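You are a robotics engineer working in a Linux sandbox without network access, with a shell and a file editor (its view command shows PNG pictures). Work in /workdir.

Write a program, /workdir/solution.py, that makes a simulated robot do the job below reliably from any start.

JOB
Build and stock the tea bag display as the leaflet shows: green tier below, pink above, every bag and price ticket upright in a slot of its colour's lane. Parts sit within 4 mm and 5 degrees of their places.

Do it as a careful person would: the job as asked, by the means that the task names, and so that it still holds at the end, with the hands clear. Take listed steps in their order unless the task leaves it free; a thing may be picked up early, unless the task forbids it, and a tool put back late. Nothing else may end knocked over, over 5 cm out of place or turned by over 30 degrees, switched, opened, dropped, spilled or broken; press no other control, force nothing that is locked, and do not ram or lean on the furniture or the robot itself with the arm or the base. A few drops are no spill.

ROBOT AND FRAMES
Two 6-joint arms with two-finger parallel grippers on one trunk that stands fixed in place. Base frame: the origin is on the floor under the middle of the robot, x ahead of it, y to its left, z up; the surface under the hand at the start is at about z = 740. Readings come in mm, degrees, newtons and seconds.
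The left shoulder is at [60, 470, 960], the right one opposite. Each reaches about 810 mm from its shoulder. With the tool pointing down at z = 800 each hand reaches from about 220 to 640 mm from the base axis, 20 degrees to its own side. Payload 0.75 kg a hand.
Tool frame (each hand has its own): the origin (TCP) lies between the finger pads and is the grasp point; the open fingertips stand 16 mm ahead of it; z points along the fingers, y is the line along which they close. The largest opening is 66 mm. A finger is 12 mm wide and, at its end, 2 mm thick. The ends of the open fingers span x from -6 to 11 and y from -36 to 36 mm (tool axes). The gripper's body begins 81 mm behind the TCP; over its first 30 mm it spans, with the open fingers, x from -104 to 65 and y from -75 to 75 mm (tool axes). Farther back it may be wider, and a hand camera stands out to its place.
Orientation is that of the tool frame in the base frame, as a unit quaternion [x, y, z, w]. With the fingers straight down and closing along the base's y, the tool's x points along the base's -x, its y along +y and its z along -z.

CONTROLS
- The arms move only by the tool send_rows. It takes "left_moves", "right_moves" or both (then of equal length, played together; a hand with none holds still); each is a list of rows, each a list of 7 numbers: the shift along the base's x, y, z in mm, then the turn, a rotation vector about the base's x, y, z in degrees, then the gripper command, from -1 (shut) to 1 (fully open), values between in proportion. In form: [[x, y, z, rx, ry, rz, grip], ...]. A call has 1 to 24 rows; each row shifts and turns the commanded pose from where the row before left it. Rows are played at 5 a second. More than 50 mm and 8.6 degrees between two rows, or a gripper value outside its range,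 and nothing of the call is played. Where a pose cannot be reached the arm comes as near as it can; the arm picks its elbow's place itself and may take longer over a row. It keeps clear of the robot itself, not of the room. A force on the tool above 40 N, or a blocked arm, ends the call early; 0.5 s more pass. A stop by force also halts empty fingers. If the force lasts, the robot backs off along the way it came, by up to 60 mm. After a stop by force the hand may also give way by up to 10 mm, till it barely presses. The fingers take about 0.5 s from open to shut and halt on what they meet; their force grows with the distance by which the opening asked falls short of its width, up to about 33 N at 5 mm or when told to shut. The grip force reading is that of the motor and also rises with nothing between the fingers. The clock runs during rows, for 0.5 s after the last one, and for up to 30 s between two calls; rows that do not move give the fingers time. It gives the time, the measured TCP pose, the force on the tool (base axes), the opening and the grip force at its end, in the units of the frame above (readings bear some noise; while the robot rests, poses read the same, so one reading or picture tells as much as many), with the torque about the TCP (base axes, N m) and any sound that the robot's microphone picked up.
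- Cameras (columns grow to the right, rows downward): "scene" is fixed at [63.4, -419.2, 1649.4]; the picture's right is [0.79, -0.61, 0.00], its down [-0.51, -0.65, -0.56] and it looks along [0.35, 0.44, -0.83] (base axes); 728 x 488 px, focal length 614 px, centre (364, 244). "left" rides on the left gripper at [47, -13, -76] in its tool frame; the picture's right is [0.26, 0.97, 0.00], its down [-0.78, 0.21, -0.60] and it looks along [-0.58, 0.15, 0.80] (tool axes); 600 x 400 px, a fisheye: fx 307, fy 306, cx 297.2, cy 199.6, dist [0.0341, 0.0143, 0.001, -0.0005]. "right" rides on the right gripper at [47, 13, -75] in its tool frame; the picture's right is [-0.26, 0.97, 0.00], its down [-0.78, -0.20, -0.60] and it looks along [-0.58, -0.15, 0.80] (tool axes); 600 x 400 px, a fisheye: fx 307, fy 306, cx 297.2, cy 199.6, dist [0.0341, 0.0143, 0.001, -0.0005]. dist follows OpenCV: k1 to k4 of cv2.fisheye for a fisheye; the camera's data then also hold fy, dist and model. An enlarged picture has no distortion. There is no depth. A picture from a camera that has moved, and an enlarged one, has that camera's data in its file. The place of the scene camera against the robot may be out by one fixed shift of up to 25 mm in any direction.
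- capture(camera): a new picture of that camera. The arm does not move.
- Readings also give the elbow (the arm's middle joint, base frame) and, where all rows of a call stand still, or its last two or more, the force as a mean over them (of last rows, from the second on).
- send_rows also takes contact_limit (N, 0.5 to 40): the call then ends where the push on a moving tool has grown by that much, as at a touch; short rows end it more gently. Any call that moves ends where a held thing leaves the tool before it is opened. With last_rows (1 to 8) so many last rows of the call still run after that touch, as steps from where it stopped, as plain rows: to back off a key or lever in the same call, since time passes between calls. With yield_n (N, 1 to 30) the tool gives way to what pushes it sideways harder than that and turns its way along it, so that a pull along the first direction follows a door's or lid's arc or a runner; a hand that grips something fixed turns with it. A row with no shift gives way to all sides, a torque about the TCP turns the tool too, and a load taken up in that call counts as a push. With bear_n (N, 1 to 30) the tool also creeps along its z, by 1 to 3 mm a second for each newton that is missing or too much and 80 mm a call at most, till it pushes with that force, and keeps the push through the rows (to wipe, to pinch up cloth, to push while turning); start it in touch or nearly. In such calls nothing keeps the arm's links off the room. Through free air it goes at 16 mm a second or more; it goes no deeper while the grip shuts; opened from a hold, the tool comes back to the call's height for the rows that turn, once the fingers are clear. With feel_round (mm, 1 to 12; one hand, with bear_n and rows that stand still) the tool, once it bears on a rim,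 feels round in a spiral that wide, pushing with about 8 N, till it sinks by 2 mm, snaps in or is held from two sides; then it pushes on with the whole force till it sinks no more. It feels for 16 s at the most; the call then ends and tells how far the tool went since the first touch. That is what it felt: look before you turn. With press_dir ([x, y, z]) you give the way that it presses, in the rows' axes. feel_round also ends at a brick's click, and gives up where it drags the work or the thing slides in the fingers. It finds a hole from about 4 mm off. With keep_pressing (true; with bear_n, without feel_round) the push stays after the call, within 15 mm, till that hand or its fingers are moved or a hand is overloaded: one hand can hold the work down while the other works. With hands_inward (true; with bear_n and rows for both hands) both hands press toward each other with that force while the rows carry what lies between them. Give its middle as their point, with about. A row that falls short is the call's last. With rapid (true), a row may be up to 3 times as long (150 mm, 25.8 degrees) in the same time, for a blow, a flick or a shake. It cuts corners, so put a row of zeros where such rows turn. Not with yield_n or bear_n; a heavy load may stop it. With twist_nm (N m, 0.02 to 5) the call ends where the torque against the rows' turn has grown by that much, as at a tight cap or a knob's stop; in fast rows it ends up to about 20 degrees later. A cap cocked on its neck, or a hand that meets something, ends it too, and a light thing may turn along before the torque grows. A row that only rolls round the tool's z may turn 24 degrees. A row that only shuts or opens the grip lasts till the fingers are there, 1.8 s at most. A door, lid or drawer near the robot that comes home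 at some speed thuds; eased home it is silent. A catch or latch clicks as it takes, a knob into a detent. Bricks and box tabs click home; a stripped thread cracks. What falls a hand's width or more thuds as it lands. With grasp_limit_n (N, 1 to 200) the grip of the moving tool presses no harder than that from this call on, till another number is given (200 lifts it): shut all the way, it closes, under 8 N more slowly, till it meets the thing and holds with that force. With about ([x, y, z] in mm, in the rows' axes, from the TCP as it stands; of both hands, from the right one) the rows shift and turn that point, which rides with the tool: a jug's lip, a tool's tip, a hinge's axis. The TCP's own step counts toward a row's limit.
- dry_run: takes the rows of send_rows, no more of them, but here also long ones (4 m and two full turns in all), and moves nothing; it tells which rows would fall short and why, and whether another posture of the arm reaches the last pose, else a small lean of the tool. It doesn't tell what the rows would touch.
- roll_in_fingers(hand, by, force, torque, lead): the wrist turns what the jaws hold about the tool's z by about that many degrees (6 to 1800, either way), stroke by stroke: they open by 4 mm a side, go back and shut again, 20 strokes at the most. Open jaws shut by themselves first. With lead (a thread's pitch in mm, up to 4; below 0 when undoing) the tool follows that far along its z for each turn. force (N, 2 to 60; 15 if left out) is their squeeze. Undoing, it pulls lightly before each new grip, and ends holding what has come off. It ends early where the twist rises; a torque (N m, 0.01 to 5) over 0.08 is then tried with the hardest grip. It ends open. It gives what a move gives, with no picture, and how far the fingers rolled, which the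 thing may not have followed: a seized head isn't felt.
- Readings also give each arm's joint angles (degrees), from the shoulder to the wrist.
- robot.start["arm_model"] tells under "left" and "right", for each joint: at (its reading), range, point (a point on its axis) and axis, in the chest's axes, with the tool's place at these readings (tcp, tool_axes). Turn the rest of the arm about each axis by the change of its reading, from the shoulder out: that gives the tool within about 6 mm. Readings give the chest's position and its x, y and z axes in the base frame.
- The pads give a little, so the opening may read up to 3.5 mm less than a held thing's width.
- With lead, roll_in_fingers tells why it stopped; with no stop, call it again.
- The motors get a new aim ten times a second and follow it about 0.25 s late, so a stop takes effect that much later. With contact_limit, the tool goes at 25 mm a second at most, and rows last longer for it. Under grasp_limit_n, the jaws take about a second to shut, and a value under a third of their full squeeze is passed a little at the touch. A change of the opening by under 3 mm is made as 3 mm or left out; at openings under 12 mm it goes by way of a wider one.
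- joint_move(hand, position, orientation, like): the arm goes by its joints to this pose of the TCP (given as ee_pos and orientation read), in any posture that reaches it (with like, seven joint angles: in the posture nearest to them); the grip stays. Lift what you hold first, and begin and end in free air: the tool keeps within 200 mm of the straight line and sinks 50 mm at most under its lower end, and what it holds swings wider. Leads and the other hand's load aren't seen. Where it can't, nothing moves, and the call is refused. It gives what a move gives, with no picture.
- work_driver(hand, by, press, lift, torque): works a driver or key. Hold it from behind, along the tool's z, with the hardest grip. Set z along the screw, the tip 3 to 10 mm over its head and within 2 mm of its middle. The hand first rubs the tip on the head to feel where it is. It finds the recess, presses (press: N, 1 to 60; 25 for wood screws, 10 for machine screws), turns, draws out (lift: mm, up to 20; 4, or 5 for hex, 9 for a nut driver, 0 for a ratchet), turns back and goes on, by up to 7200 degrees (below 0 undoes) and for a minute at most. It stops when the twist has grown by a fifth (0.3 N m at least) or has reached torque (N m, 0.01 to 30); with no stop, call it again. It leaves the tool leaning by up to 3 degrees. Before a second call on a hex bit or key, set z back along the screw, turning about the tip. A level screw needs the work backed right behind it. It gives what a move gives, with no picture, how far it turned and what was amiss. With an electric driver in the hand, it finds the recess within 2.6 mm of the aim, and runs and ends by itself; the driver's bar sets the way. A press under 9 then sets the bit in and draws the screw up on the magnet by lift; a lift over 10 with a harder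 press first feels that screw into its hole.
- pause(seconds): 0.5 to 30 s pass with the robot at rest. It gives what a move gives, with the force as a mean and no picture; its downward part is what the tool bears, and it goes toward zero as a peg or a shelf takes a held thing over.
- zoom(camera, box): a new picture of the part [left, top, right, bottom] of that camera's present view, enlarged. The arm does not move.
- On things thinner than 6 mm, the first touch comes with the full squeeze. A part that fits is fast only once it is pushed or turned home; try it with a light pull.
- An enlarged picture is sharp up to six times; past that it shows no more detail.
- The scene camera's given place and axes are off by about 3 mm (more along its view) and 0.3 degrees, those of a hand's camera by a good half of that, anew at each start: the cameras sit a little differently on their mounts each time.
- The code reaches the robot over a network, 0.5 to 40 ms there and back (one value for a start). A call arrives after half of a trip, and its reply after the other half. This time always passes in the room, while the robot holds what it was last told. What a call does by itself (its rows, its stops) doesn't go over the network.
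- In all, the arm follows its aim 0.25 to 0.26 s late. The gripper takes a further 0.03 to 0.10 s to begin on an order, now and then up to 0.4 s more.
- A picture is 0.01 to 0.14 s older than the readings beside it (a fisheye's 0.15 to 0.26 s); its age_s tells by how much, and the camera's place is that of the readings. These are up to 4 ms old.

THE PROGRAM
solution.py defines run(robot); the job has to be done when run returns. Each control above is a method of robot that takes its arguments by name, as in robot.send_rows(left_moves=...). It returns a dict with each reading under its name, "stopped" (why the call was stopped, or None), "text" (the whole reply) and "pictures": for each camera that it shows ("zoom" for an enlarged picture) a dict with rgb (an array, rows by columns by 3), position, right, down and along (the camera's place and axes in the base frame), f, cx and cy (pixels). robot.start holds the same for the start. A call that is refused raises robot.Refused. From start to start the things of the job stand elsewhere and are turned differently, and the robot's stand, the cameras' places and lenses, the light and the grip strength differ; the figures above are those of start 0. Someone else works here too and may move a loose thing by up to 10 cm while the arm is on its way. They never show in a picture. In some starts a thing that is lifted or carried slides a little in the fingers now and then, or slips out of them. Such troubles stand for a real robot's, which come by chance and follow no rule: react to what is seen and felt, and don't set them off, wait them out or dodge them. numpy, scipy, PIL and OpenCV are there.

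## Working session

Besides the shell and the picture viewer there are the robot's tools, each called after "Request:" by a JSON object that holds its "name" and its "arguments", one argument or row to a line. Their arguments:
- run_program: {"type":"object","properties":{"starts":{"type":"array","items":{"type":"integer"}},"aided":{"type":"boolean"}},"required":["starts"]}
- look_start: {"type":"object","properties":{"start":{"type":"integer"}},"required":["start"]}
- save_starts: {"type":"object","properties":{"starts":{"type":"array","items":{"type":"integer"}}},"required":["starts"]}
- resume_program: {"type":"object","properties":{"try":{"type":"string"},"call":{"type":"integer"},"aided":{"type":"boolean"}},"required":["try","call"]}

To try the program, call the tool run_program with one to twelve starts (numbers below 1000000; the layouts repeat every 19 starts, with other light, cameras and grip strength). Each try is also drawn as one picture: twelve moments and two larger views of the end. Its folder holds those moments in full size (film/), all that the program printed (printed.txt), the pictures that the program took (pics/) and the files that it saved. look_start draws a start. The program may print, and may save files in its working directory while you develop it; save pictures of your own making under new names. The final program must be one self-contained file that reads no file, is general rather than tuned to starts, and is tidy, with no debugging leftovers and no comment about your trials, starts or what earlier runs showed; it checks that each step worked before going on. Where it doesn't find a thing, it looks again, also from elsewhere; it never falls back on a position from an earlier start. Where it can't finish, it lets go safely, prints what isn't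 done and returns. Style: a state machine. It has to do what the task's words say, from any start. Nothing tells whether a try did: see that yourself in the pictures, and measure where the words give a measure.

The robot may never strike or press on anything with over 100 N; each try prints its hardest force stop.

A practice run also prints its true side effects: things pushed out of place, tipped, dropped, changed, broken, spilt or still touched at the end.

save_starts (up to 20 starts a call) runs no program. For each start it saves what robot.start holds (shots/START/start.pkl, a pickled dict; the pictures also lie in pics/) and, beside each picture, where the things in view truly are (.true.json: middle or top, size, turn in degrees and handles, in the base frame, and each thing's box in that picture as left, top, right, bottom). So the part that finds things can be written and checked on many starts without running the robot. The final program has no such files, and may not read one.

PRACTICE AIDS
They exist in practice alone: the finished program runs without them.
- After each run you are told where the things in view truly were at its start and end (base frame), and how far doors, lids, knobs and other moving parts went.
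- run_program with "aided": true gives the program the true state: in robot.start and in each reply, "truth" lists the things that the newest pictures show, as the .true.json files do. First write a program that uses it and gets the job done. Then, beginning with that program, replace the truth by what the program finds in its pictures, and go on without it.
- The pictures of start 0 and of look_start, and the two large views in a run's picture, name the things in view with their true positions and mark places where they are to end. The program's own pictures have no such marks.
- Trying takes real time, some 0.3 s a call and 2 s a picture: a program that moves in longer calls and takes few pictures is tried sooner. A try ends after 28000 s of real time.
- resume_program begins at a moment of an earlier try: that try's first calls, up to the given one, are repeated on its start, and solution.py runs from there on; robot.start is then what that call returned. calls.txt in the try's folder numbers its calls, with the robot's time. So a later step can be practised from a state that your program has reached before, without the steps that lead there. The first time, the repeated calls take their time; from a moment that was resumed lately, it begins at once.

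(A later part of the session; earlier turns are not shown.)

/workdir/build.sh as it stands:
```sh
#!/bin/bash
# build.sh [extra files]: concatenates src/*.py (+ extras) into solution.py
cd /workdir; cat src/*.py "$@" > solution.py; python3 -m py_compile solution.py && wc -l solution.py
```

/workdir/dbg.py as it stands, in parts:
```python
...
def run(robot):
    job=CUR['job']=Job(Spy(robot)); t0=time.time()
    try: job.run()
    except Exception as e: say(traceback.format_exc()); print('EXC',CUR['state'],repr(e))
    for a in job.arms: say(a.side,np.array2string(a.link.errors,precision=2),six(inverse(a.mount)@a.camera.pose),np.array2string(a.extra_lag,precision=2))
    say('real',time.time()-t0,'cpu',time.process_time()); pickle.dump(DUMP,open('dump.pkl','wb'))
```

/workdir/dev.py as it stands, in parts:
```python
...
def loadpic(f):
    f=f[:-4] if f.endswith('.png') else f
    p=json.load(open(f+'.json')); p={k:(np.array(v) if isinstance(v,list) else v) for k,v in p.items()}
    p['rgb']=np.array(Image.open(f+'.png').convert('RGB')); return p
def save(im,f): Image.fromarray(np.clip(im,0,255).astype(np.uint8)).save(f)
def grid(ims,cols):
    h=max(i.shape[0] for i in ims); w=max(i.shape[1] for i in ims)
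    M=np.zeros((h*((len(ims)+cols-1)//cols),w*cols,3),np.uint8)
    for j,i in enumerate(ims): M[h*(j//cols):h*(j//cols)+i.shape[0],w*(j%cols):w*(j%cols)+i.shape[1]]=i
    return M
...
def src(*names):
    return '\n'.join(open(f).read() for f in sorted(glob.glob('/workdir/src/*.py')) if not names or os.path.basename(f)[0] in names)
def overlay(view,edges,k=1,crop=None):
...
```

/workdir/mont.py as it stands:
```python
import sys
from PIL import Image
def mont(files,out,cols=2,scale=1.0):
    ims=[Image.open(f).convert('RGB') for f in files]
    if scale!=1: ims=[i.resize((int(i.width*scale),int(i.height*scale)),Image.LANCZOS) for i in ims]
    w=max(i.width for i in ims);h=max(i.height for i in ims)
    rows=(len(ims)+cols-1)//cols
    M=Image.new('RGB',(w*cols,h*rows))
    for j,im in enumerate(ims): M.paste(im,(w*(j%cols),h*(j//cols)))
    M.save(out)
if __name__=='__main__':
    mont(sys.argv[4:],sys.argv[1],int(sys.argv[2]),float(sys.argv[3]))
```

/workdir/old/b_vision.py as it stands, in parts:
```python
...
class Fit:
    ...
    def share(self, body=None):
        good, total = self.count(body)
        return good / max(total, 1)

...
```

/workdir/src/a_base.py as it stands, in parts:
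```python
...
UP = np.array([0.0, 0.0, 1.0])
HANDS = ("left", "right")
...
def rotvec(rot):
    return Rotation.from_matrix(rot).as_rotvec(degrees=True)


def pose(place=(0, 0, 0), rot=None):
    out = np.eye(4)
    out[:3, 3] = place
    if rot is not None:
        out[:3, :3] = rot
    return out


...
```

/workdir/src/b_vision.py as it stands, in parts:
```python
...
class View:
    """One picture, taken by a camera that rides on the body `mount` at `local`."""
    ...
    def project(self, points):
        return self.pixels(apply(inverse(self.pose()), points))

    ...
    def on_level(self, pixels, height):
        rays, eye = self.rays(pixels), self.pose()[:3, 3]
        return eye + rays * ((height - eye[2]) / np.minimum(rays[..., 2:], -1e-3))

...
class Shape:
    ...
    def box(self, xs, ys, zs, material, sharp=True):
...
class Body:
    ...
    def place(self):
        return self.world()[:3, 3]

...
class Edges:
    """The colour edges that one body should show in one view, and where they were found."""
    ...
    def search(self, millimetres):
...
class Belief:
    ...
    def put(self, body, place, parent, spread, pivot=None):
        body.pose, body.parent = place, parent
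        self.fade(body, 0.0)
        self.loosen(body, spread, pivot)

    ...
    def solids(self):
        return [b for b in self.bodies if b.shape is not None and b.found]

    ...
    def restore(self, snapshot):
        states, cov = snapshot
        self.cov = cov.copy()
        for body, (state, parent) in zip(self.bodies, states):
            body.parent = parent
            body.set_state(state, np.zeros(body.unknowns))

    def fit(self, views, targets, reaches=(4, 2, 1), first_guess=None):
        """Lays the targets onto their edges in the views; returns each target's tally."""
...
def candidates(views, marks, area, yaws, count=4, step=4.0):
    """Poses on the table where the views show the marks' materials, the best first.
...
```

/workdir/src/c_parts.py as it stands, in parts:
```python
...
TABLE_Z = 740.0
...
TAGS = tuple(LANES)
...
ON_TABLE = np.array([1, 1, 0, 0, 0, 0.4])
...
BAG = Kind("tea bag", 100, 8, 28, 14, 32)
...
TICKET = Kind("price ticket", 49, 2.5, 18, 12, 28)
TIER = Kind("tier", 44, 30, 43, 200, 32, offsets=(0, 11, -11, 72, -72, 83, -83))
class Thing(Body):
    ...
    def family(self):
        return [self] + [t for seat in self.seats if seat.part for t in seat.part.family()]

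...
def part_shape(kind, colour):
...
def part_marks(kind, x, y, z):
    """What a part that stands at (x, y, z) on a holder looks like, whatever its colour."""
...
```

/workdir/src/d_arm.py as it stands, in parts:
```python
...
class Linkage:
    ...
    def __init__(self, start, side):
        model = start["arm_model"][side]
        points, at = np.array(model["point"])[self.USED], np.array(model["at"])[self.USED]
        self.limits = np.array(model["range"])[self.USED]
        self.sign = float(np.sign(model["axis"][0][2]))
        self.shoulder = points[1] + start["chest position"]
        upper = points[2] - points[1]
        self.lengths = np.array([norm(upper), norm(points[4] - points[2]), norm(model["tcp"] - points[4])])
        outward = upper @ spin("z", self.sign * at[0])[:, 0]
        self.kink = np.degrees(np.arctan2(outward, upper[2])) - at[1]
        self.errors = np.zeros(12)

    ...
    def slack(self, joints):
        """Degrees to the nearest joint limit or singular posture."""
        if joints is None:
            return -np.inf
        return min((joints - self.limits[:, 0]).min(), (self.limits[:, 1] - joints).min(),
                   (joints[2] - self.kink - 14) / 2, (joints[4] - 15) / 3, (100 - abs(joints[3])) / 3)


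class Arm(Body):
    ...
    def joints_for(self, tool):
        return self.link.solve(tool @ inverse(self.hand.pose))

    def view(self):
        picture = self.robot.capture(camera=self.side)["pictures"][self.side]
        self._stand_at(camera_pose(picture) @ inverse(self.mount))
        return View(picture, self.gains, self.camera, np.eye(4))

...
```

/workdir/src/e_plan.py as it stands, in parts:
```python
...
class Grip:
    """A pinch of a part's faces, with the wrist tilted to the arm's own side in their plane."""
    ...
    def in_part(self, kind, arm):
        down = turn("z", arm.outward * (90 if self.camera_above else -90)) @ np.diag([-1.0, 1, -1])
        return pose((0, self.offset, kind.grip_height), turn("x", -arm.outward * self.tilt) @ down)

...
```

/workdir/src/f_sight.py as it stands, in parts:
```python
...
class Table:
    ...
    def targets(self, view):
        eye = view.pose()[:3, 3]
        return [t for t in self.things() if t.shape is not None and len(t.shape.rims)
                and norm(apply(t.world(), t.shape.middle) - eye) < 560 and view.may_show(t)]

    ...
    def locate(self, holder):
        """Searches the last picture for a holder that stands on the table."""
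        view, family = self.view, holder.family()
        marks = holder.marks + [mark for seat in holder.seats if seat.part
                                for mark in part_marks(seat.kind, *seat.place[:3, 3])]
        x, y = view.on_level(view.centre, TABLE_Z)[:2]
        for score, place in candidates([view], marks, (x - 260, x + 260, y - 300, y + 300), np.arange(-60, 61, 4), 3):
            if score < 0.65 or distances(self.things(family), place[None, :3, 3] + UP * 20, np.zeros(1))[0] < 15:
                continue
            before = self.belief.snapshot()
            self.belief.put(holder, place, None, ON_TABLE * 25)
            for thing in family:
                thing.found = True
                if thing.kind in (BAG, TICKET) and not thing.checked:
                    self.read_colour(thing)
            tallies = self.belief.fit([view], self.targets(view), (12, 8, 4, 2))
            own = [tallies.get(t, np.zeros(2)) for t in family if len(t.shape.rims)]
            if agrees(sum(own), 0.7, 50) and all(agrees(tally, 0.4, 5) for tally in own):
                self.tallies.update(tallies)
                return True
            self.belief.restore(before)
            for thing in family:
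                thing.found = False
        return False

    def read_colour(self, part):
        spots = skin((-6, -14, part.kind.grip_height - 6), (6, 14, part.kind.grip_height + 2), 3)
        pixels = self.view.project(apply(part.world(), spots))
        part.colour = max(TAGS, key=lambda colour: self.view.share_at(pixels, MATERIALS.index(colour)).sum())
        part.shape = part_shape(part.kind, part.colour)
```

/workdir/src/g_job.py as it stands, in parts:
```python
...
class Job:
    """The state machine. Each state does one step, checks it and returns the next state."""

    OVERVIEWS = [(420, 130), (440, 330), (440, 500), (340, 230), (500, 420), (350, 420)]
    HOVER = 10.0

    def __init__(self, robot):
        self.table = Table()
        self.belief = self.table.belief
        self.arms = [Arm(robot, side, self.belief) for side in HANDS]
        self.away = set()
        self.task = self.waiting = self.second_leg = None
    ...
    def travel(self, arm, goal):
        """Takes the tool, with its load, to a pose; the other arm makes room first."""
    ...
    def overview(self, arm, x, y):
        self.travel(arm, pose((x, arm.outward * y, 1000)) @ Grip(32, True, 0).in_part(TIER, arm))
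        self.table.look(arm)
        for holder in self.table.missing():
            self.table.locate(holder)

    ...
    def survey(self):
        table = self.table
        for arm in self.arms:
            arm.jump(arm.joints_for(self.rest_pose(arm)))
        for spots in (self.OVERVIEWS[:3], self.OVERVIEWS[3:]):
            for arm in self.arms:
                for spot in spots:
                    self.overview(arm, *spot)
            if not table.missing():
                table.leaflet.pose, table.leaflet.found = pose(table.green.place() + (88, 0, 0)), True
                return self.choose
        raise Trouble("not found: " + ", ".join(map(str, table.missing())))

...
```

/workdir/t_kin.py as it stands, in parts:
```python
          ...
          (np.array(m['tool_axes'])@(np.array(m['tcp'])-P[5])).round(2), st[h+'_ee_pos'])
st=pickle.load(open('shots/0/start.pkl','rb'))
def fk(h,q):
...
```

View /tmp/m.png

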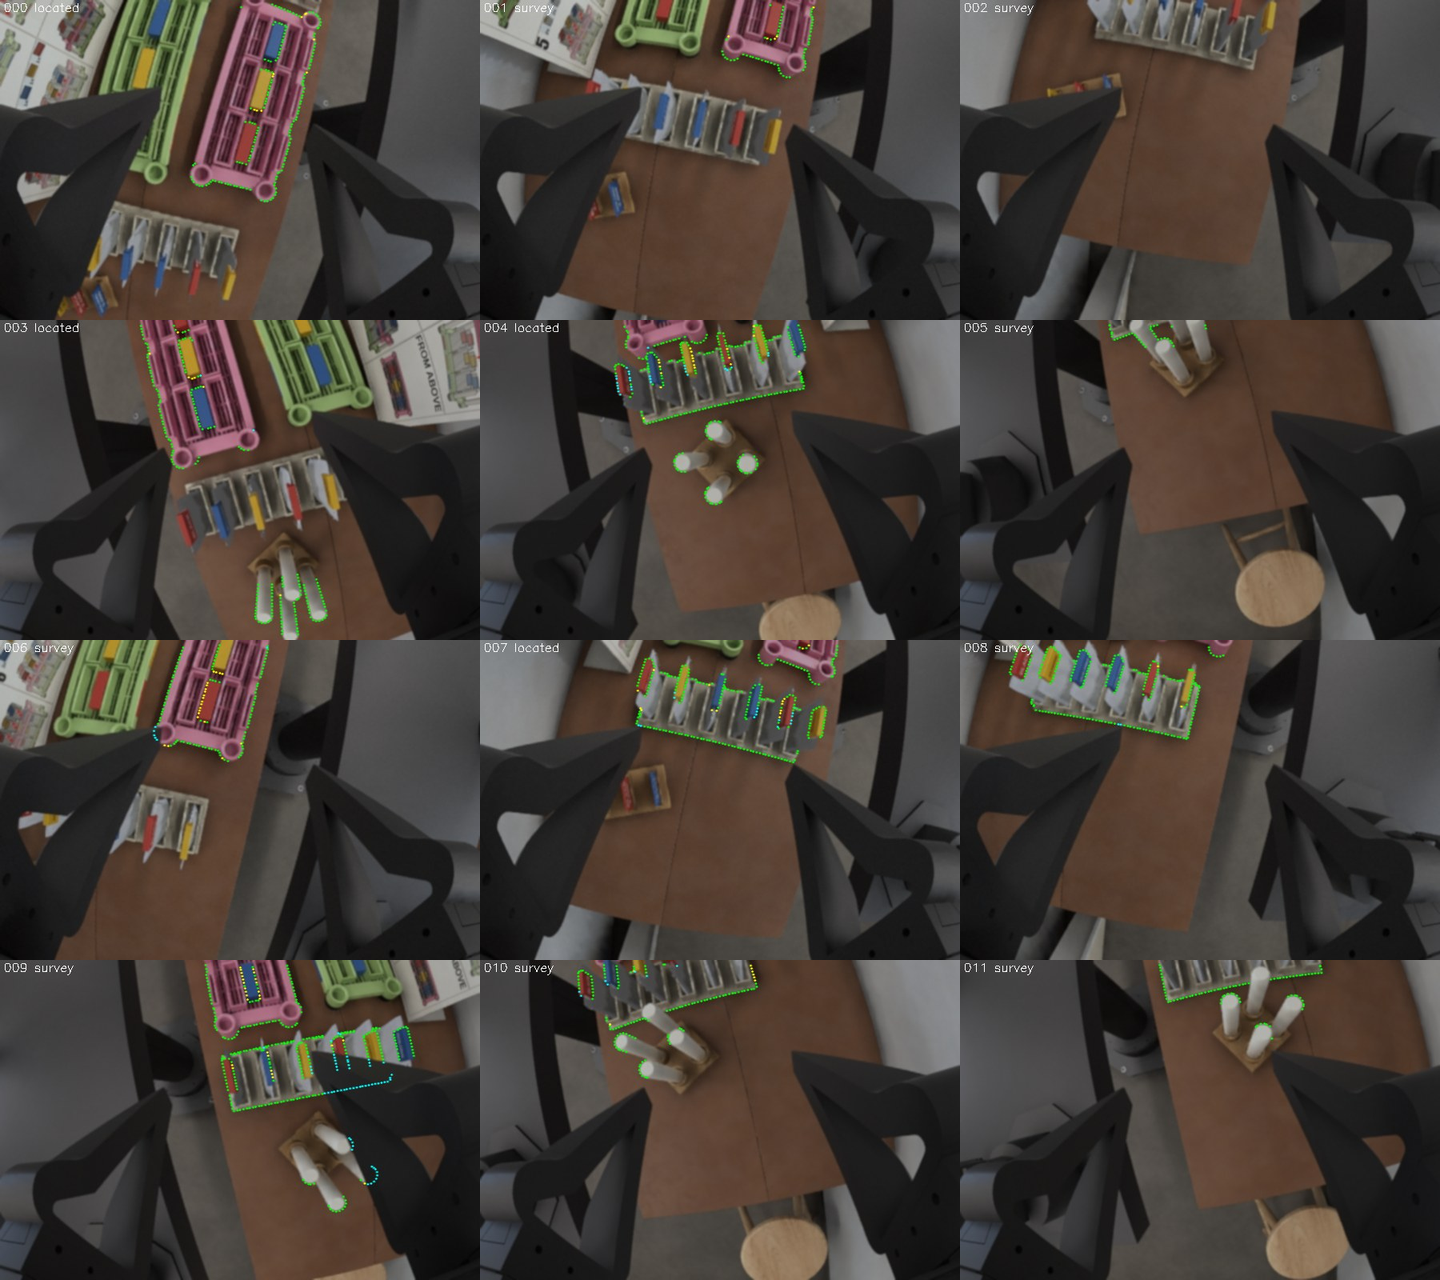

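View /workdir/start0/pics/000_scene.png

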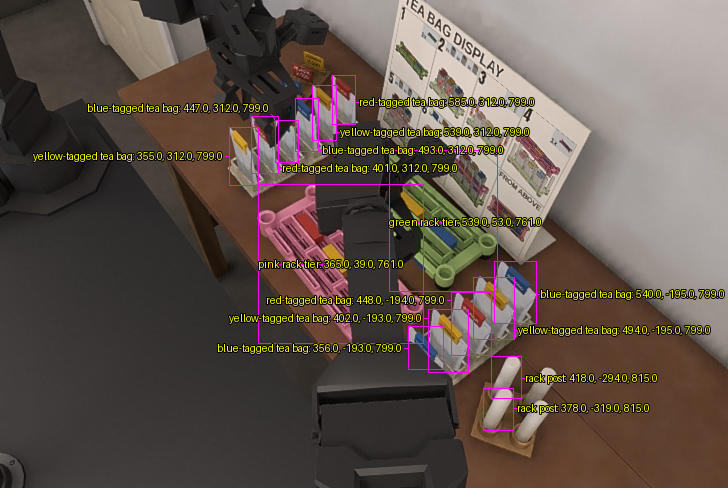

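```bash
cd /workdir && python3 - <<'E'
import re
s=open('src/g_job.py').read()
s=s.replace("OVERVIEWS = [(420, 130), (440, 330), (440, 500), (340, 230), (500, 420), (350, 420)]","OVERVIEWS = [(420, 130), (520, 190), (460, 340), (530, 440), (450, 520), (340, 230), (490, 90), (560, 300), (480, 600), (350, 420)]")
s=s.replace("for spots in (self.OVERVIEWS[:3], self.OVERVIEWS[3:]):","for spots in (self.OVERVIEWS[:5], self.OVERVIEWS[5:]):")
s=s.replace("""        self.travel(arm, pose((x, arm.outward * y, 1000)) @ Grip(32, True, 0).in_part(TIER, arm))
""","""        goals = [pose((x, arm.outward * y, z)) @ Grip(32, True, 0).in_part(TIER, arm) for z in (1000, 970, 940, 910)]
        self.travel(arm, next((goal for goal in goals if arm.link.slack(arm.joints_for(goal)) > 2), goals[-1]))
""")
open('src/g_job.py','w').write(s)
import pickle
st=pickle.load(open('shots/0/start.pkl','rb')); print(st['arm_model']['left']['range'])
E
./build.sh dbg.py
```

```text
[[-175.0, 175.0], [-104.0, 70.0], [0.0, 0.0], [2.0, 178.0], [-175.0, 175.0], [-105.0, 126.0], [-175.0, 175.0]]
1576 solution.py
```

Request:
{"name": "run_program", "arguments": {
  "starts": [0]
}}

```text
start 0: the program ran to its end; ended at 84 s after 45 calls; force stops 0; side effects: none; picture: runs/009_start0/film.png
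truly, at the start (base frame, mm): green rack tier middle [539.0, 53.0, 761.0], turned -88.0 degrees; pink rack tier middle [365.0, 39.0, 761.0], turned -91.0 degrees; yellow-tagged tea bag middle [355.0, 312.0, 799.0], turned -90.0 degrees; red-tagged tea bag middle [401.0, 312.0, 799.0], turned -90.0 degrees; blue-tagged tea bag middle [447.0, 312.0, 799.0], turned -90.0 degrees; blue-tagged tea bag middle [493.0, 312.0, 799.0], turned -90.0 degrees; yellow-tagged tea bag middle [539.0, 312.0, 799.0], turned -90.0 degrees; red-tagged tea bag middle [585.0, 312.0, 799.0], turned -90.0 degrees; red-tagged tea bag middle [310.0, -192.0, 799.0], turned -91.0 degrees; blue-tagged tea bag middle [356.0, -193.0, 799.0], turned -91.0 degrees; yellow-tagged tea bag middle [402.0, -193.0, 799.0], turned -91.0 degrees; red-tagged tea bag middle [448.0, -194.0, 799.0], turned -91.0 degrees; yellow-tagged tea bag middle [494.0, -195.0, 799.0], turned -91.0 degrees; blue-tagged tea bag middle [540.0, -195.0, 799.0], turned -91.0 degrees; rack post middle [378.0, -319.0, 815.0], turned -58.0 degrees; rack post middle [418.0, -294.0, 815.0], turned -58.0 degrees
truly, at the end (base frame, mm): green rack tier middle [539.0, 53.0, 761.0], turned -88.0 degrees; pink rack tier middle [365.0, 39.0, 761.0], turned -91.0 degrees; yellow-tagged tea bag middle [355.0, 312.0, 799.0], turned -90.0 degrees; red-tagged tea bag middle [401.0, 312.0, 799.0], turned -90.0 degrees; blue-tagged tea bag middle [447.0, 312.0, 799.0], turned -90.0 degrees; blue-tagged tea bag middle [493.0, 312.0, 799.0], turned -90.0 degrees; yellow-tagged tea bag middle [539.0, 312.0, 799.0], turned -90.0 degrees; red-tagged tea bag middle [585.0, 312.0, 799.0], turned -90.0 degrees; red-tagged tea bag middle [310.0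, -192.0, 799.0], turned -91.0 degrees; blue-tagged tea bag middle [356.0, -193.0, 799.0], turned -91.0 degrees; yellow-tagged tea bag middle [402.0, -193.0, 799.0], turned -91.0 degrees; red-tagged tea bag middle [448.0, -194.0, 799.0], turned -91.0 degrees; yellow-tagged tea bag middle [494.0, -195.0, 799.0], turned -91.0 degrees; blue-tagged tea bag middle [540.0, -195.0, 799.0], turned -91.0 degrees; rack post middle [378.0, -319.0, 815.0], turned -58.0 degrees; rack post middle [418.0, -294.0, 815.0], turned -58.0 degrees
EXC survey Trouble('not found: ticket stand')
```

```bash
cd /workdir && grep -v move runs/009_start0/log.txt | head -40; python3 mont.py /tmp/m.png 3 0.8 runs/009_start0/L0{01,02,03,04,12,13}.jpg
```

```text
  survey c0
   look 0 c4 0.0s hand [-1.1 -0.3  0.  -0.1  0.1 -0.1] all [0 0] 
   located pink tier [352.3  40.4  -1.1] ['pink [155 163]']
   look 1 c6 0.1s hand [ 3.5 -0.1  1.4  0.4 -1.9 -0.8] all [134 152] 
   located green tier [539.4  55.1   1.2] ['green [162 195]']
   located caddy [472.3 313.8  -0.6] ['None [79 85]', 'yellow [16 16]', 'red [12 21]', 'blue [22 24]', 'blue [16 20]', 'yellow [12 14]', 'red [23 24]']
   look 2 c8 0.1s hand [ 1.4  1.  -1.2  0.6 -0.1  0.6] all [311 357] 
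   look 3 c10 0.1s hand [-0.3 -2.1 -0.9  0.2 -0.1 -0.4] all [208 227] 
   look 4 c12 0.1s hand [-0.9 -0.5 -0.5  0.2 -0.1 -0.1] all [80 84] 
   look 5 c15 0.3s hand [ 4.3  0.3 -5.2 -2.7 -1.5 -3.8] all [169 175] 
   located post stand [ 417.7 -328.4   31.9] ['None [0 0]', 'None [23 23]', 'None [26 26]', 'None [29 29]', 'None [14 14]']
   look 6 c17 0.1s hand [-1.7 -0.9 -0.4 -0.3  0.  -0.2] all [268 282] 
   look 7 c19 0.1s hand [-0.8 -1.2 -0.5  0.2  0.  -0.1] all [74 80] 
   located caddy [ 428.7 -195.4   -0.6] ['None [92 94]', 'red [ 8 16]', 'blue [17 20]', 'yellow [16 22]', 'red [22 22]', 'yellow [22 23]', 'blue [20 20]']
   look 8 c21 0.1s hand [-1.9 -1.2 -0.8 -0.  -0.  -0.1] all [114 116] 
   look 9 c23 0.1s hand [-1.1 -0.7 -0.8 -0.  -0.2 -0.1] all [32 32] 
   look 10 c26 0.1s hand [-1.5 -0.3  0.2  0.  -0.3 -0.2] all [273 302] 
   look 11 c28 0.2s hand [-1.1  0.6  1.1 -0.2 -0.   0.1] all [607 671] BAD caddy[13 43]
   look 12 c30 0.1s hand [-1.3 -0.5 -0.5  0.1 -0.  -0.1] all [345 405] BAD yellow tea bag[10 17]
   look 13 c32 0.0s hand [-0.7 -0.1 -0.3  0.1  0.  -0.1] all [27 28] 
   look 14 c34 0.1s hand [-1.6  0.1 -0.7  0.1  0.1 -0.1] all [230 236] 
   look 15 c37 0.1s hand [-0.4 -0.2 -1.5  0.  -0.2 -0. ] all [319 351] BAD post[ 7 12]
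   look 16 c39 0.1s hand [-0.4 -0.2 -3.2  0.  -0.1  0.1] all [565 603] 
   look 17 c41 0.1s hand [ 0.  -1.  -0.8 -0.1 -0.1  0.1] all [280 296] 
   look 18 c43 0.0s hand [-1.  -0.7 -1.  -0.  -0.1 -0.1] all [4 4] 
   look 19 c45 0.1s hand [-0.2 -1.1 -1.  -0.  -0.1 -0.1] all [80 83] 
Traceback (most recent call last):
  File "solution.py", line 1573, in run
    try: job.run()
         ~~~~~~~^^
  File "solution.py", line 1291, in run
    state = state()
  File "solution.py", line 1565, in g
    r=f(s,*a,**k)
  File "solution.py", line 1335, in survey
    raise Trouble("not found: " + ", ".join(map(str, table.missing())))
<run_path>.Trouble: not found: ticket stand

left [-0.2   0.07 -0.37  0.19 -0.51  2.12  0.25 -0.48 -1.41  1.16 -0.2   0.58] [ 0.2 -0.4  1.  -0.   0.3  0.2] [[ 0.05 -0.46 -0.17  0.26 -0.09 -0.01]
 [ 0.12  0.43 -0.31  0.11  0.34  0.09]]
```

View /tmp/m.png

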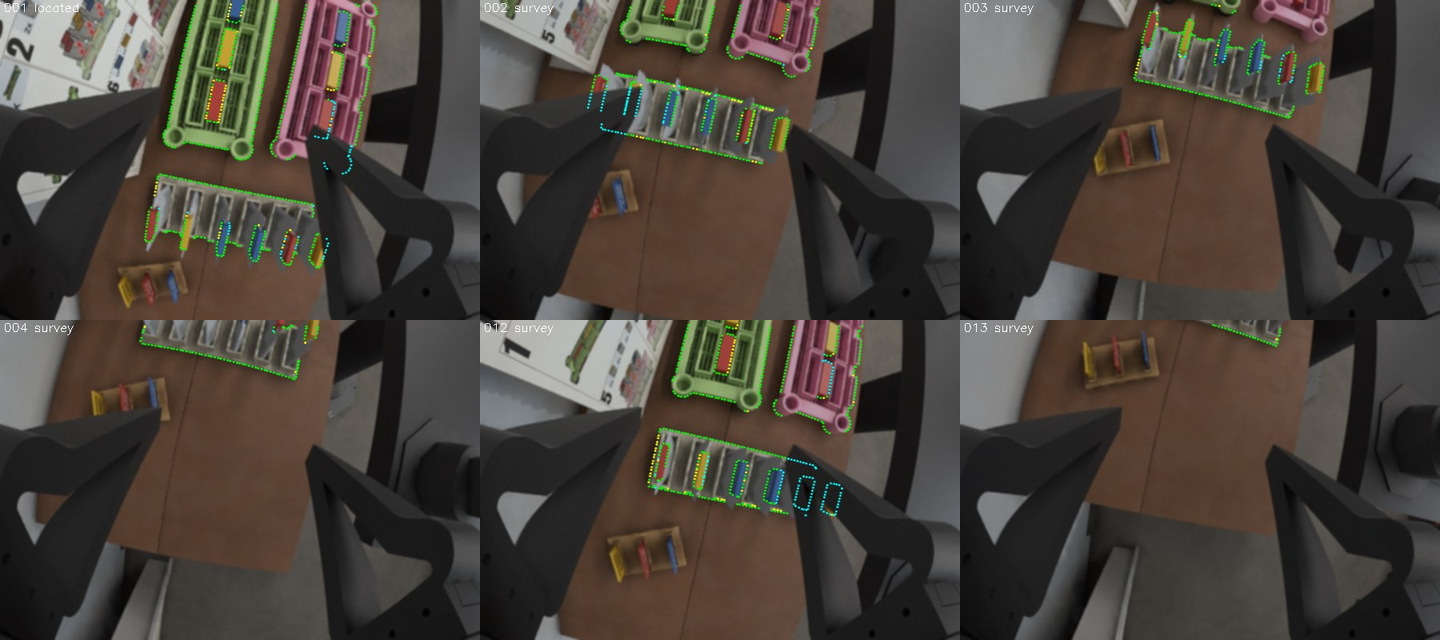

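```bash
cd /workdir && cat > replay.py <<'E'
"""rebuilds the belief and the view of one look of a run"""
from dev import *
exec(src())
np.set_printoptions(suppress=True,linewidth=220,precision=2)
def six(a): return np.r_[a[:3,3],rotvec(a[:3,:3])]
class Stub:
    Refused=Exception
    def __init__(s,st): s.start=st
_D={}
def dump(run):
    if run not in _D: _D[run]=pickle.load(open(f'runs/{run}/dump.pkl','rb'))
    return _D[run]
def picfile(run,n):
    fs=sorted((f for f in glob.glob(f'runs/{run}/pics/*.png') if not os.path.basename(f).startswith('000') and ('left' in f or 'right' in f)),key=lambda f:int(os.path.basename(f).split('_')[0]))
    return fs[n]
def load(run,n,when='after'):
    D=dump(run); L=D['looks'][n]; st=D.get('start') or pickle.load(open(f'shots/{int(run.split("start")[1])%19}/start.pkl','rb'))
    job=Job(Stub(st)); B=job.belief; states,cov=L[when]
    for a,q in zip(job.arms,L['joints']): a.joints=q
    B.restore(([(s,None if p is None else B.bodies[p]) for s,p in states],cov.astype(float)))
    for b,f,name in zip(B.bodies,L['found'],L['names']):
        b.found=f
        if isinstance(b,Thing) and b.kind in (BAG,TICKET) and name.split()[0] in TAGS: b.colour=name.split()[0]; b.shape=part_shape(b.kind,b.colour)
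    arm=job.arms[HANDS.index(L['side'])]; arm.mount,arm.gains,arm.opening=L['mount'],L['gains'],L['opening']
    job.table.view=View(loadpic(picfile(run,n)),arm.gains,arm.camera,np.eye(4))
    job.table.tallies=collections.defaultdict(lambda:np.zeros(2,int))
    return job,arm,(B.bodies[L['part']] if L['part'] is not None else None)
def show(job,things=None,k=3,box=None,dots=True):
    t=job.table; es=[Edges(t.view,b,job.belief.solids()) for b in (things or t.targets(t.view))]; es=[e for e in es if len(e.points)]
    for e in es: e.search(1.5)
    im=overlay(t.view,es if dots else [],k)
    return im if box is None else im[box[1]*k:box[3]*k,box[0]*k:box[2]*k]
E
cat > /tmp/t.py <<'E'
from replay import *
ims=[]
for n in (1,3,12,13):
    job,arm,_=load('009_start0',n); t=job.table; h=t.stores[3]; view=t.view
    marks = h.marks + [mark for seat in h.seats if seat.part for mark in part_marks(seat.kind, *seat.place[:3, 3])]
    x, y = view.on_level(view.centre, TABLE_Z)[:2]
    c=candidates([view], marks, (x - 260, x + 260, y - 300, y + 300), np.arange(-60, 61, 4), 3)
    print(n,[(round(s,2),six(p)[[0,1,5]]) for s,p in c])
    job.belief.put(h,c[0][1],None,ON_TABLE*25)
    for th in h.family():
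        th.found=True
        if th.kind: t.read_colour(th)
    tl=job.belief.fit([view],t.targets(view),(12,8,4,2)); print(six(h.pose),[(th.colour,tl.get(th)) for th in h.family()])
    u,v=view.project(h.place()+UP*30).astype(int); box=(max(u-70,0),max(v-45,0),u+70,v+45)
    ims+=[show(job,None,4,box),np.repeat(np.repeat((view.share[box[1]:box[3],box[0]:box[2],[2,3,4]]*255).astype(np.uint8),4,0),4,1)]
save(grid(ims,2),'/tmp/m.png')
E
PYTHONPATH=. python3 /tmp/t.py
```

```text
Traceback (most recent call last):
  File "/tmp/t.py", line 1, in <module>
    from replay import *
  File "/workdir/replay.py", line 2, in <module>
    from dev import *
  File "/workdir/dev.py", line 1, in <module>
    import json,pickle,glob,sys,numpy as np,cv2
ModuleNotFoundError: No module named 'cv2'
```

View /tmp/m.png

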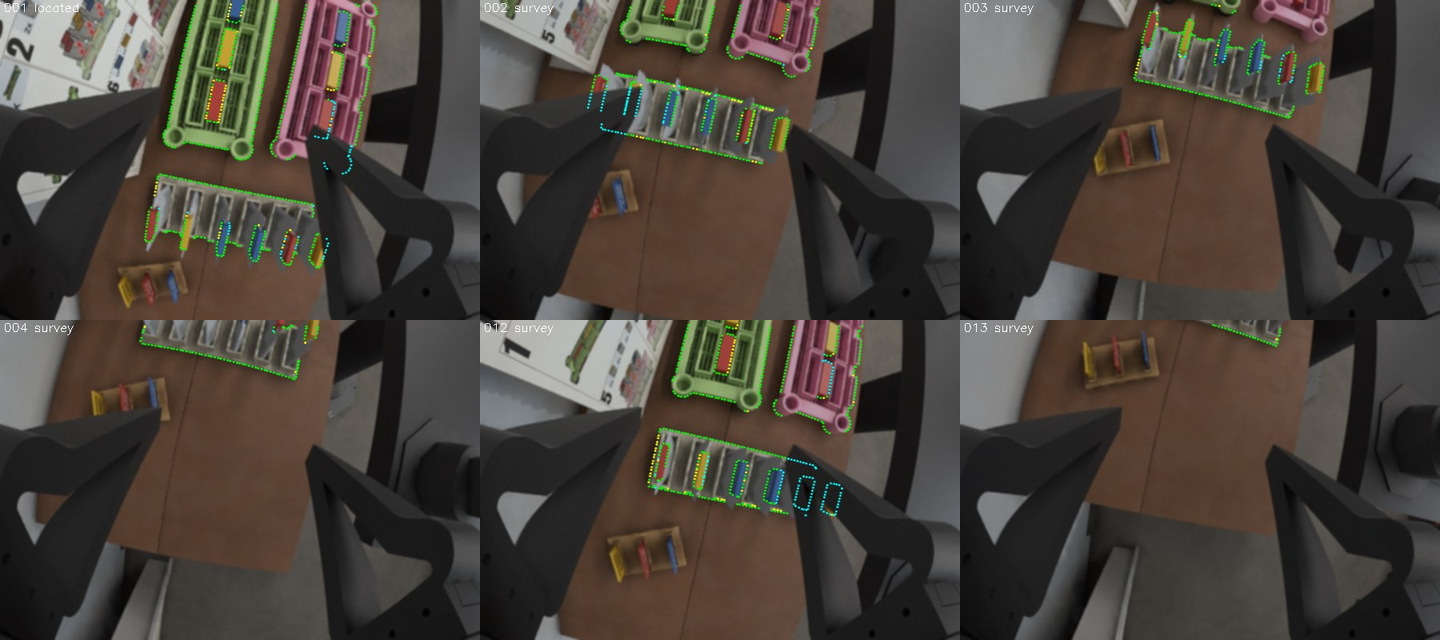

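```bash
cd /workdir && printf '#!/bin/bash\nrm -f /tmp/m.png; cd /workdir; PYTHONPATH=/workdir:$PYTHONPATH python3 "$@"\n' > py && chmod +x py && ./py /tmp/t.py
```

```text
1 [(0.88, array([592.2, 457.8,  20. ])), (0.68, array([632.2, 473.8,  16. ])), (0.68, array([552.2, 441.8,  24. ]))]
[592.11 462.08 740.     0.     0.    21.03] [(None, None), ('blue', array([15, 16])), ('red', array([14, 17])), ('yellow', array([17, 17]))]
3 [(0.73, array([593.62, 467.31,  24.  ])), (0.7, array([553.62, 447.31,  20.  ])), (0.56, array([485.62, 295.31,   4.  ]))]
[592.51 466.66 740.     0.     0.    21.91] [(None, None), ('blue', array([10, 12])), ('red', array([14, 16])), ('yellow', array([5, 5]))]
12 [(0.89, array([591.76, 458.22,  24.  ])), (0.7, array([631.76, 478.22,  28.  ])), (0.65, array([551.76, 446.22,  16.  ]))]
[592.29 459.78 740.     0.     0.    21.45] [(None, None), ('blue', array([14, 15])), ('red', array([16, 17])), ('yellow', array([17, 19]))]
13 [(0.84, array([591.68, 468.04,  24.  ])), (0.7, array([635.68, 480.04,  16.  ])), (0.61, array([551.68, 452.04,  20.  ]))]
[591.9  466.21 740.     0.     0.    21.5 ] [(None, None), ('blue', array([ 8, 15])), ('red', array([14, 17])), ('yellow', array([16, 17]))]
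```

View /tmp/m.png

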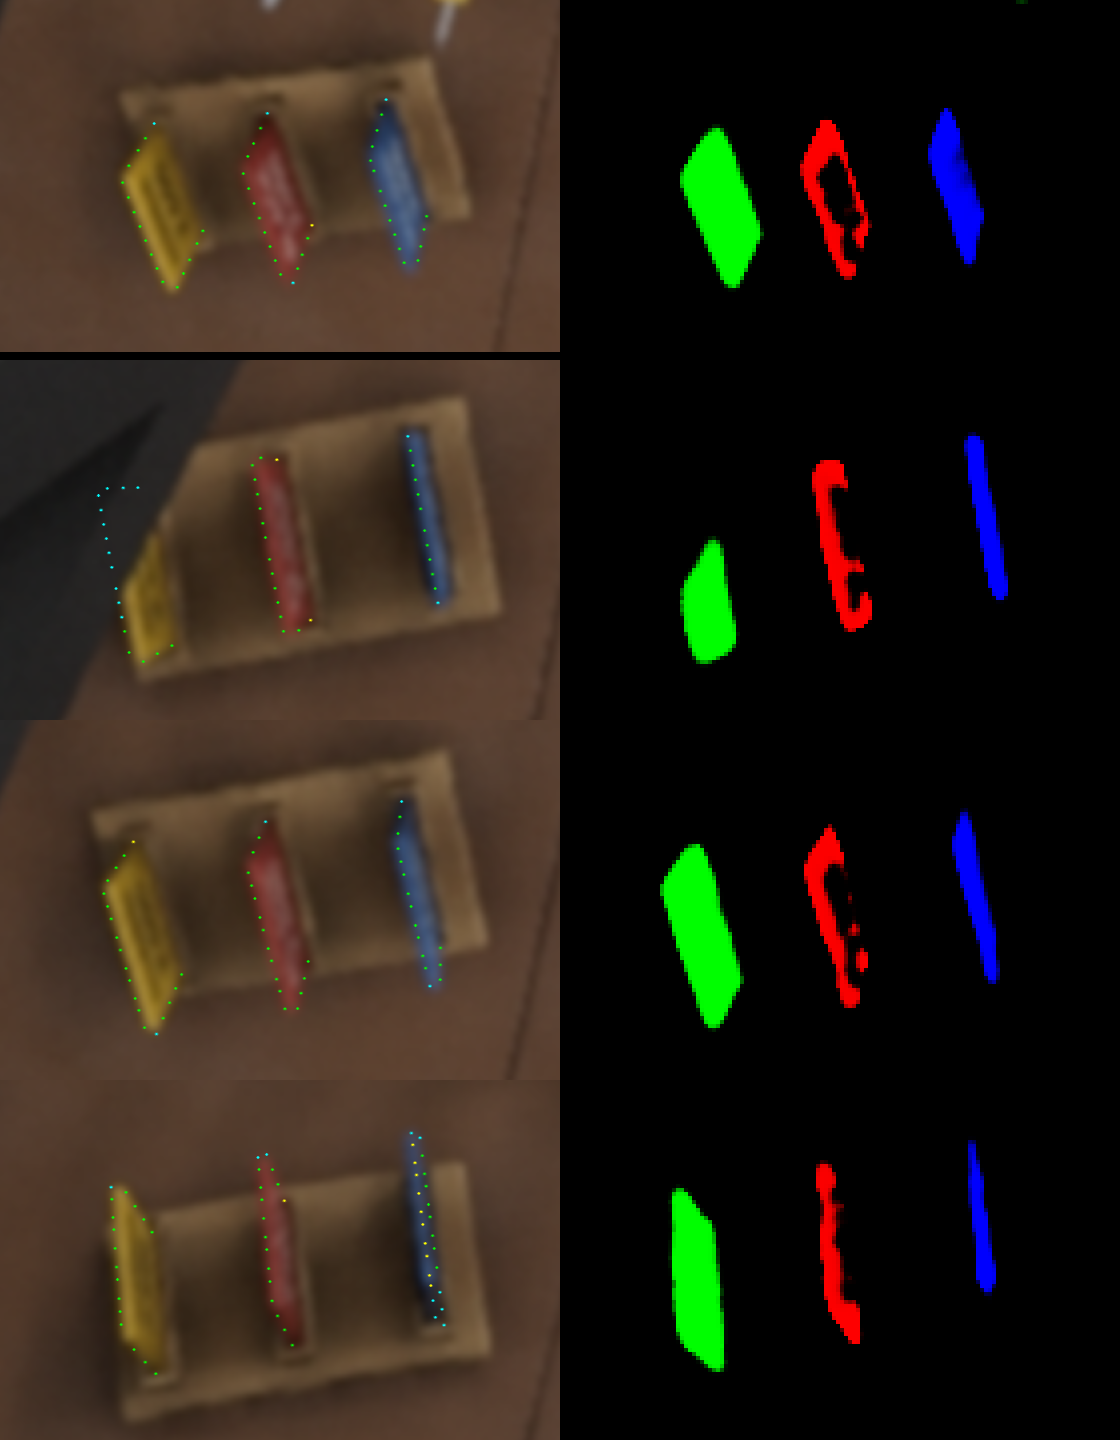

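```bash
cd /workdir && sed -i 's/if agrees(sum(own), 0.7, 50) and all(agrees(tally, 0.4, 5) for tally in own):/if agrees(sum(own), 0.7, 34) and all(agrees(tally, 0.4, 7) for tally in own):/' src/f_sight.py && sed -i "s/job=CUR\['job'\]=Job(Spy(robot)); t0=time.time()/job=CUR['job']=Job(Spy(robot)); t0=time.time(); DUMP['start']={k:v for k,v in robot.start.items()}/" dbg.py && ./build.sh dbg.py
```

```text
1576 solution.py
```

Request:
{"name": "run_program", "arguments": {
  "starts": [0]
}}

```text
start 0: the program ran to its end; ended at 194 s after 118 calls; force stops 0; side effects: yellow bag is still touched; picture: runs/010_start0/film.png
truly, at the start (base frame, mm): green rack tier middle [539.0, 53.0, 761.0], turned -88.0 degrees; pink rack tier middle [365.0, 39.0, 761.0], turned -91.0 degrees; yellow-tagged tea bag middle [355.0, 312.0, 799.0], turned -90.0 degrees; red-tagged tea bag middle [401.0, 312.0, 799.0], turned -90.0 degrees; blue-tagged tea bag middle [447.0, 312.0, 799.0], turned -90.0 degrees; blue-tagged tea bag middle [493.0, 312.0, 799.0], turned -90.0 degrees; yellow-tagged tea bag middle [539.0, 312.0, 799.0], turned -90.0 degrees; red-tagged tea bag middle [585.0, 312.0, 799.0], turned -90.0 degrees; red-tagged tea bag middle [310.0, -192.0, 799.0], turned -91.0 degrees; blue-tagged tea bag middle [356.0, -193.0, 799.0], turned -91.0 degrees; yellow-tagged tea bag middle [402.0, -193.0, 799.0], turned -91.0 degrees; red-tagged tea bag middle [448.0, -194.0, 799.0], turned -91.0 degrees; yellow-tagged tea bag middle [494.0, -195.0, 799.0], turned -91.0 degrees; blue-tagged tea bag middle [540.0, -195.0, 799.0], turned -91.0 degrees; rack post middle [378.0, -319.0, 815.0], turned -58.0 degrees; rack post middle [418.0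, -294.0, 815.0], turned -58.0 degrees
truly, at the end (base frame, mm): green rack tier middle [361.0, 30.0, 761.0], turned -90.0 degrees; pink rack tier middle [508.0, 25.0, 761.0], turned -90.0 degrees; yellow-tagged tea bag middle [355.0, 312.0, 799.0], turned -90.0 degrees; red-tagged tea bag middle [401.0, 312.0, 799.0], turned -90.0 degrees; blue-tagged tea bag middle [447.0, 312.0, 799.0], turned -90.0 degrees; blue-tagged tea bag middle [493.0, 312.0, 799.0], turned -90.0 degrees; yellow-tagged tea bag middle [539.0, 312.0, 799.0], turned -90.0 degrees; red-tagged tea bag middle [585.0, 312.0, 799.0], turned -90.0 degrees; red-tagged tea bag middle [388.0, 113.0, 816.0], turned -90.0 degrees; blue-tagged tea bag middle [355.0, -193.0, 799.0], turned -91.0 degrees; yellow-tagged tea bag middle [401.0, -193.0, 799.0], turned -91.0 degrees; red-tagged tea bag middle [447.0, -194.0, 799.0], turned -91.0 degrees; yellow-tagged tea bag middle [388.0, 32.0, 817.0], turned -90.0 degrees; blue-tagged tea bag middle [539.0, -195.0, 799.0], turned -91.0 degrees; rack post middle [378.0, -319.0, 815.0], turned -58.0 degrees; rack post middle [418.0, -294.0, 815.0], turned -58.0 degrees
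EXC insert Trouble('the yellow tea bag did not go in')
```

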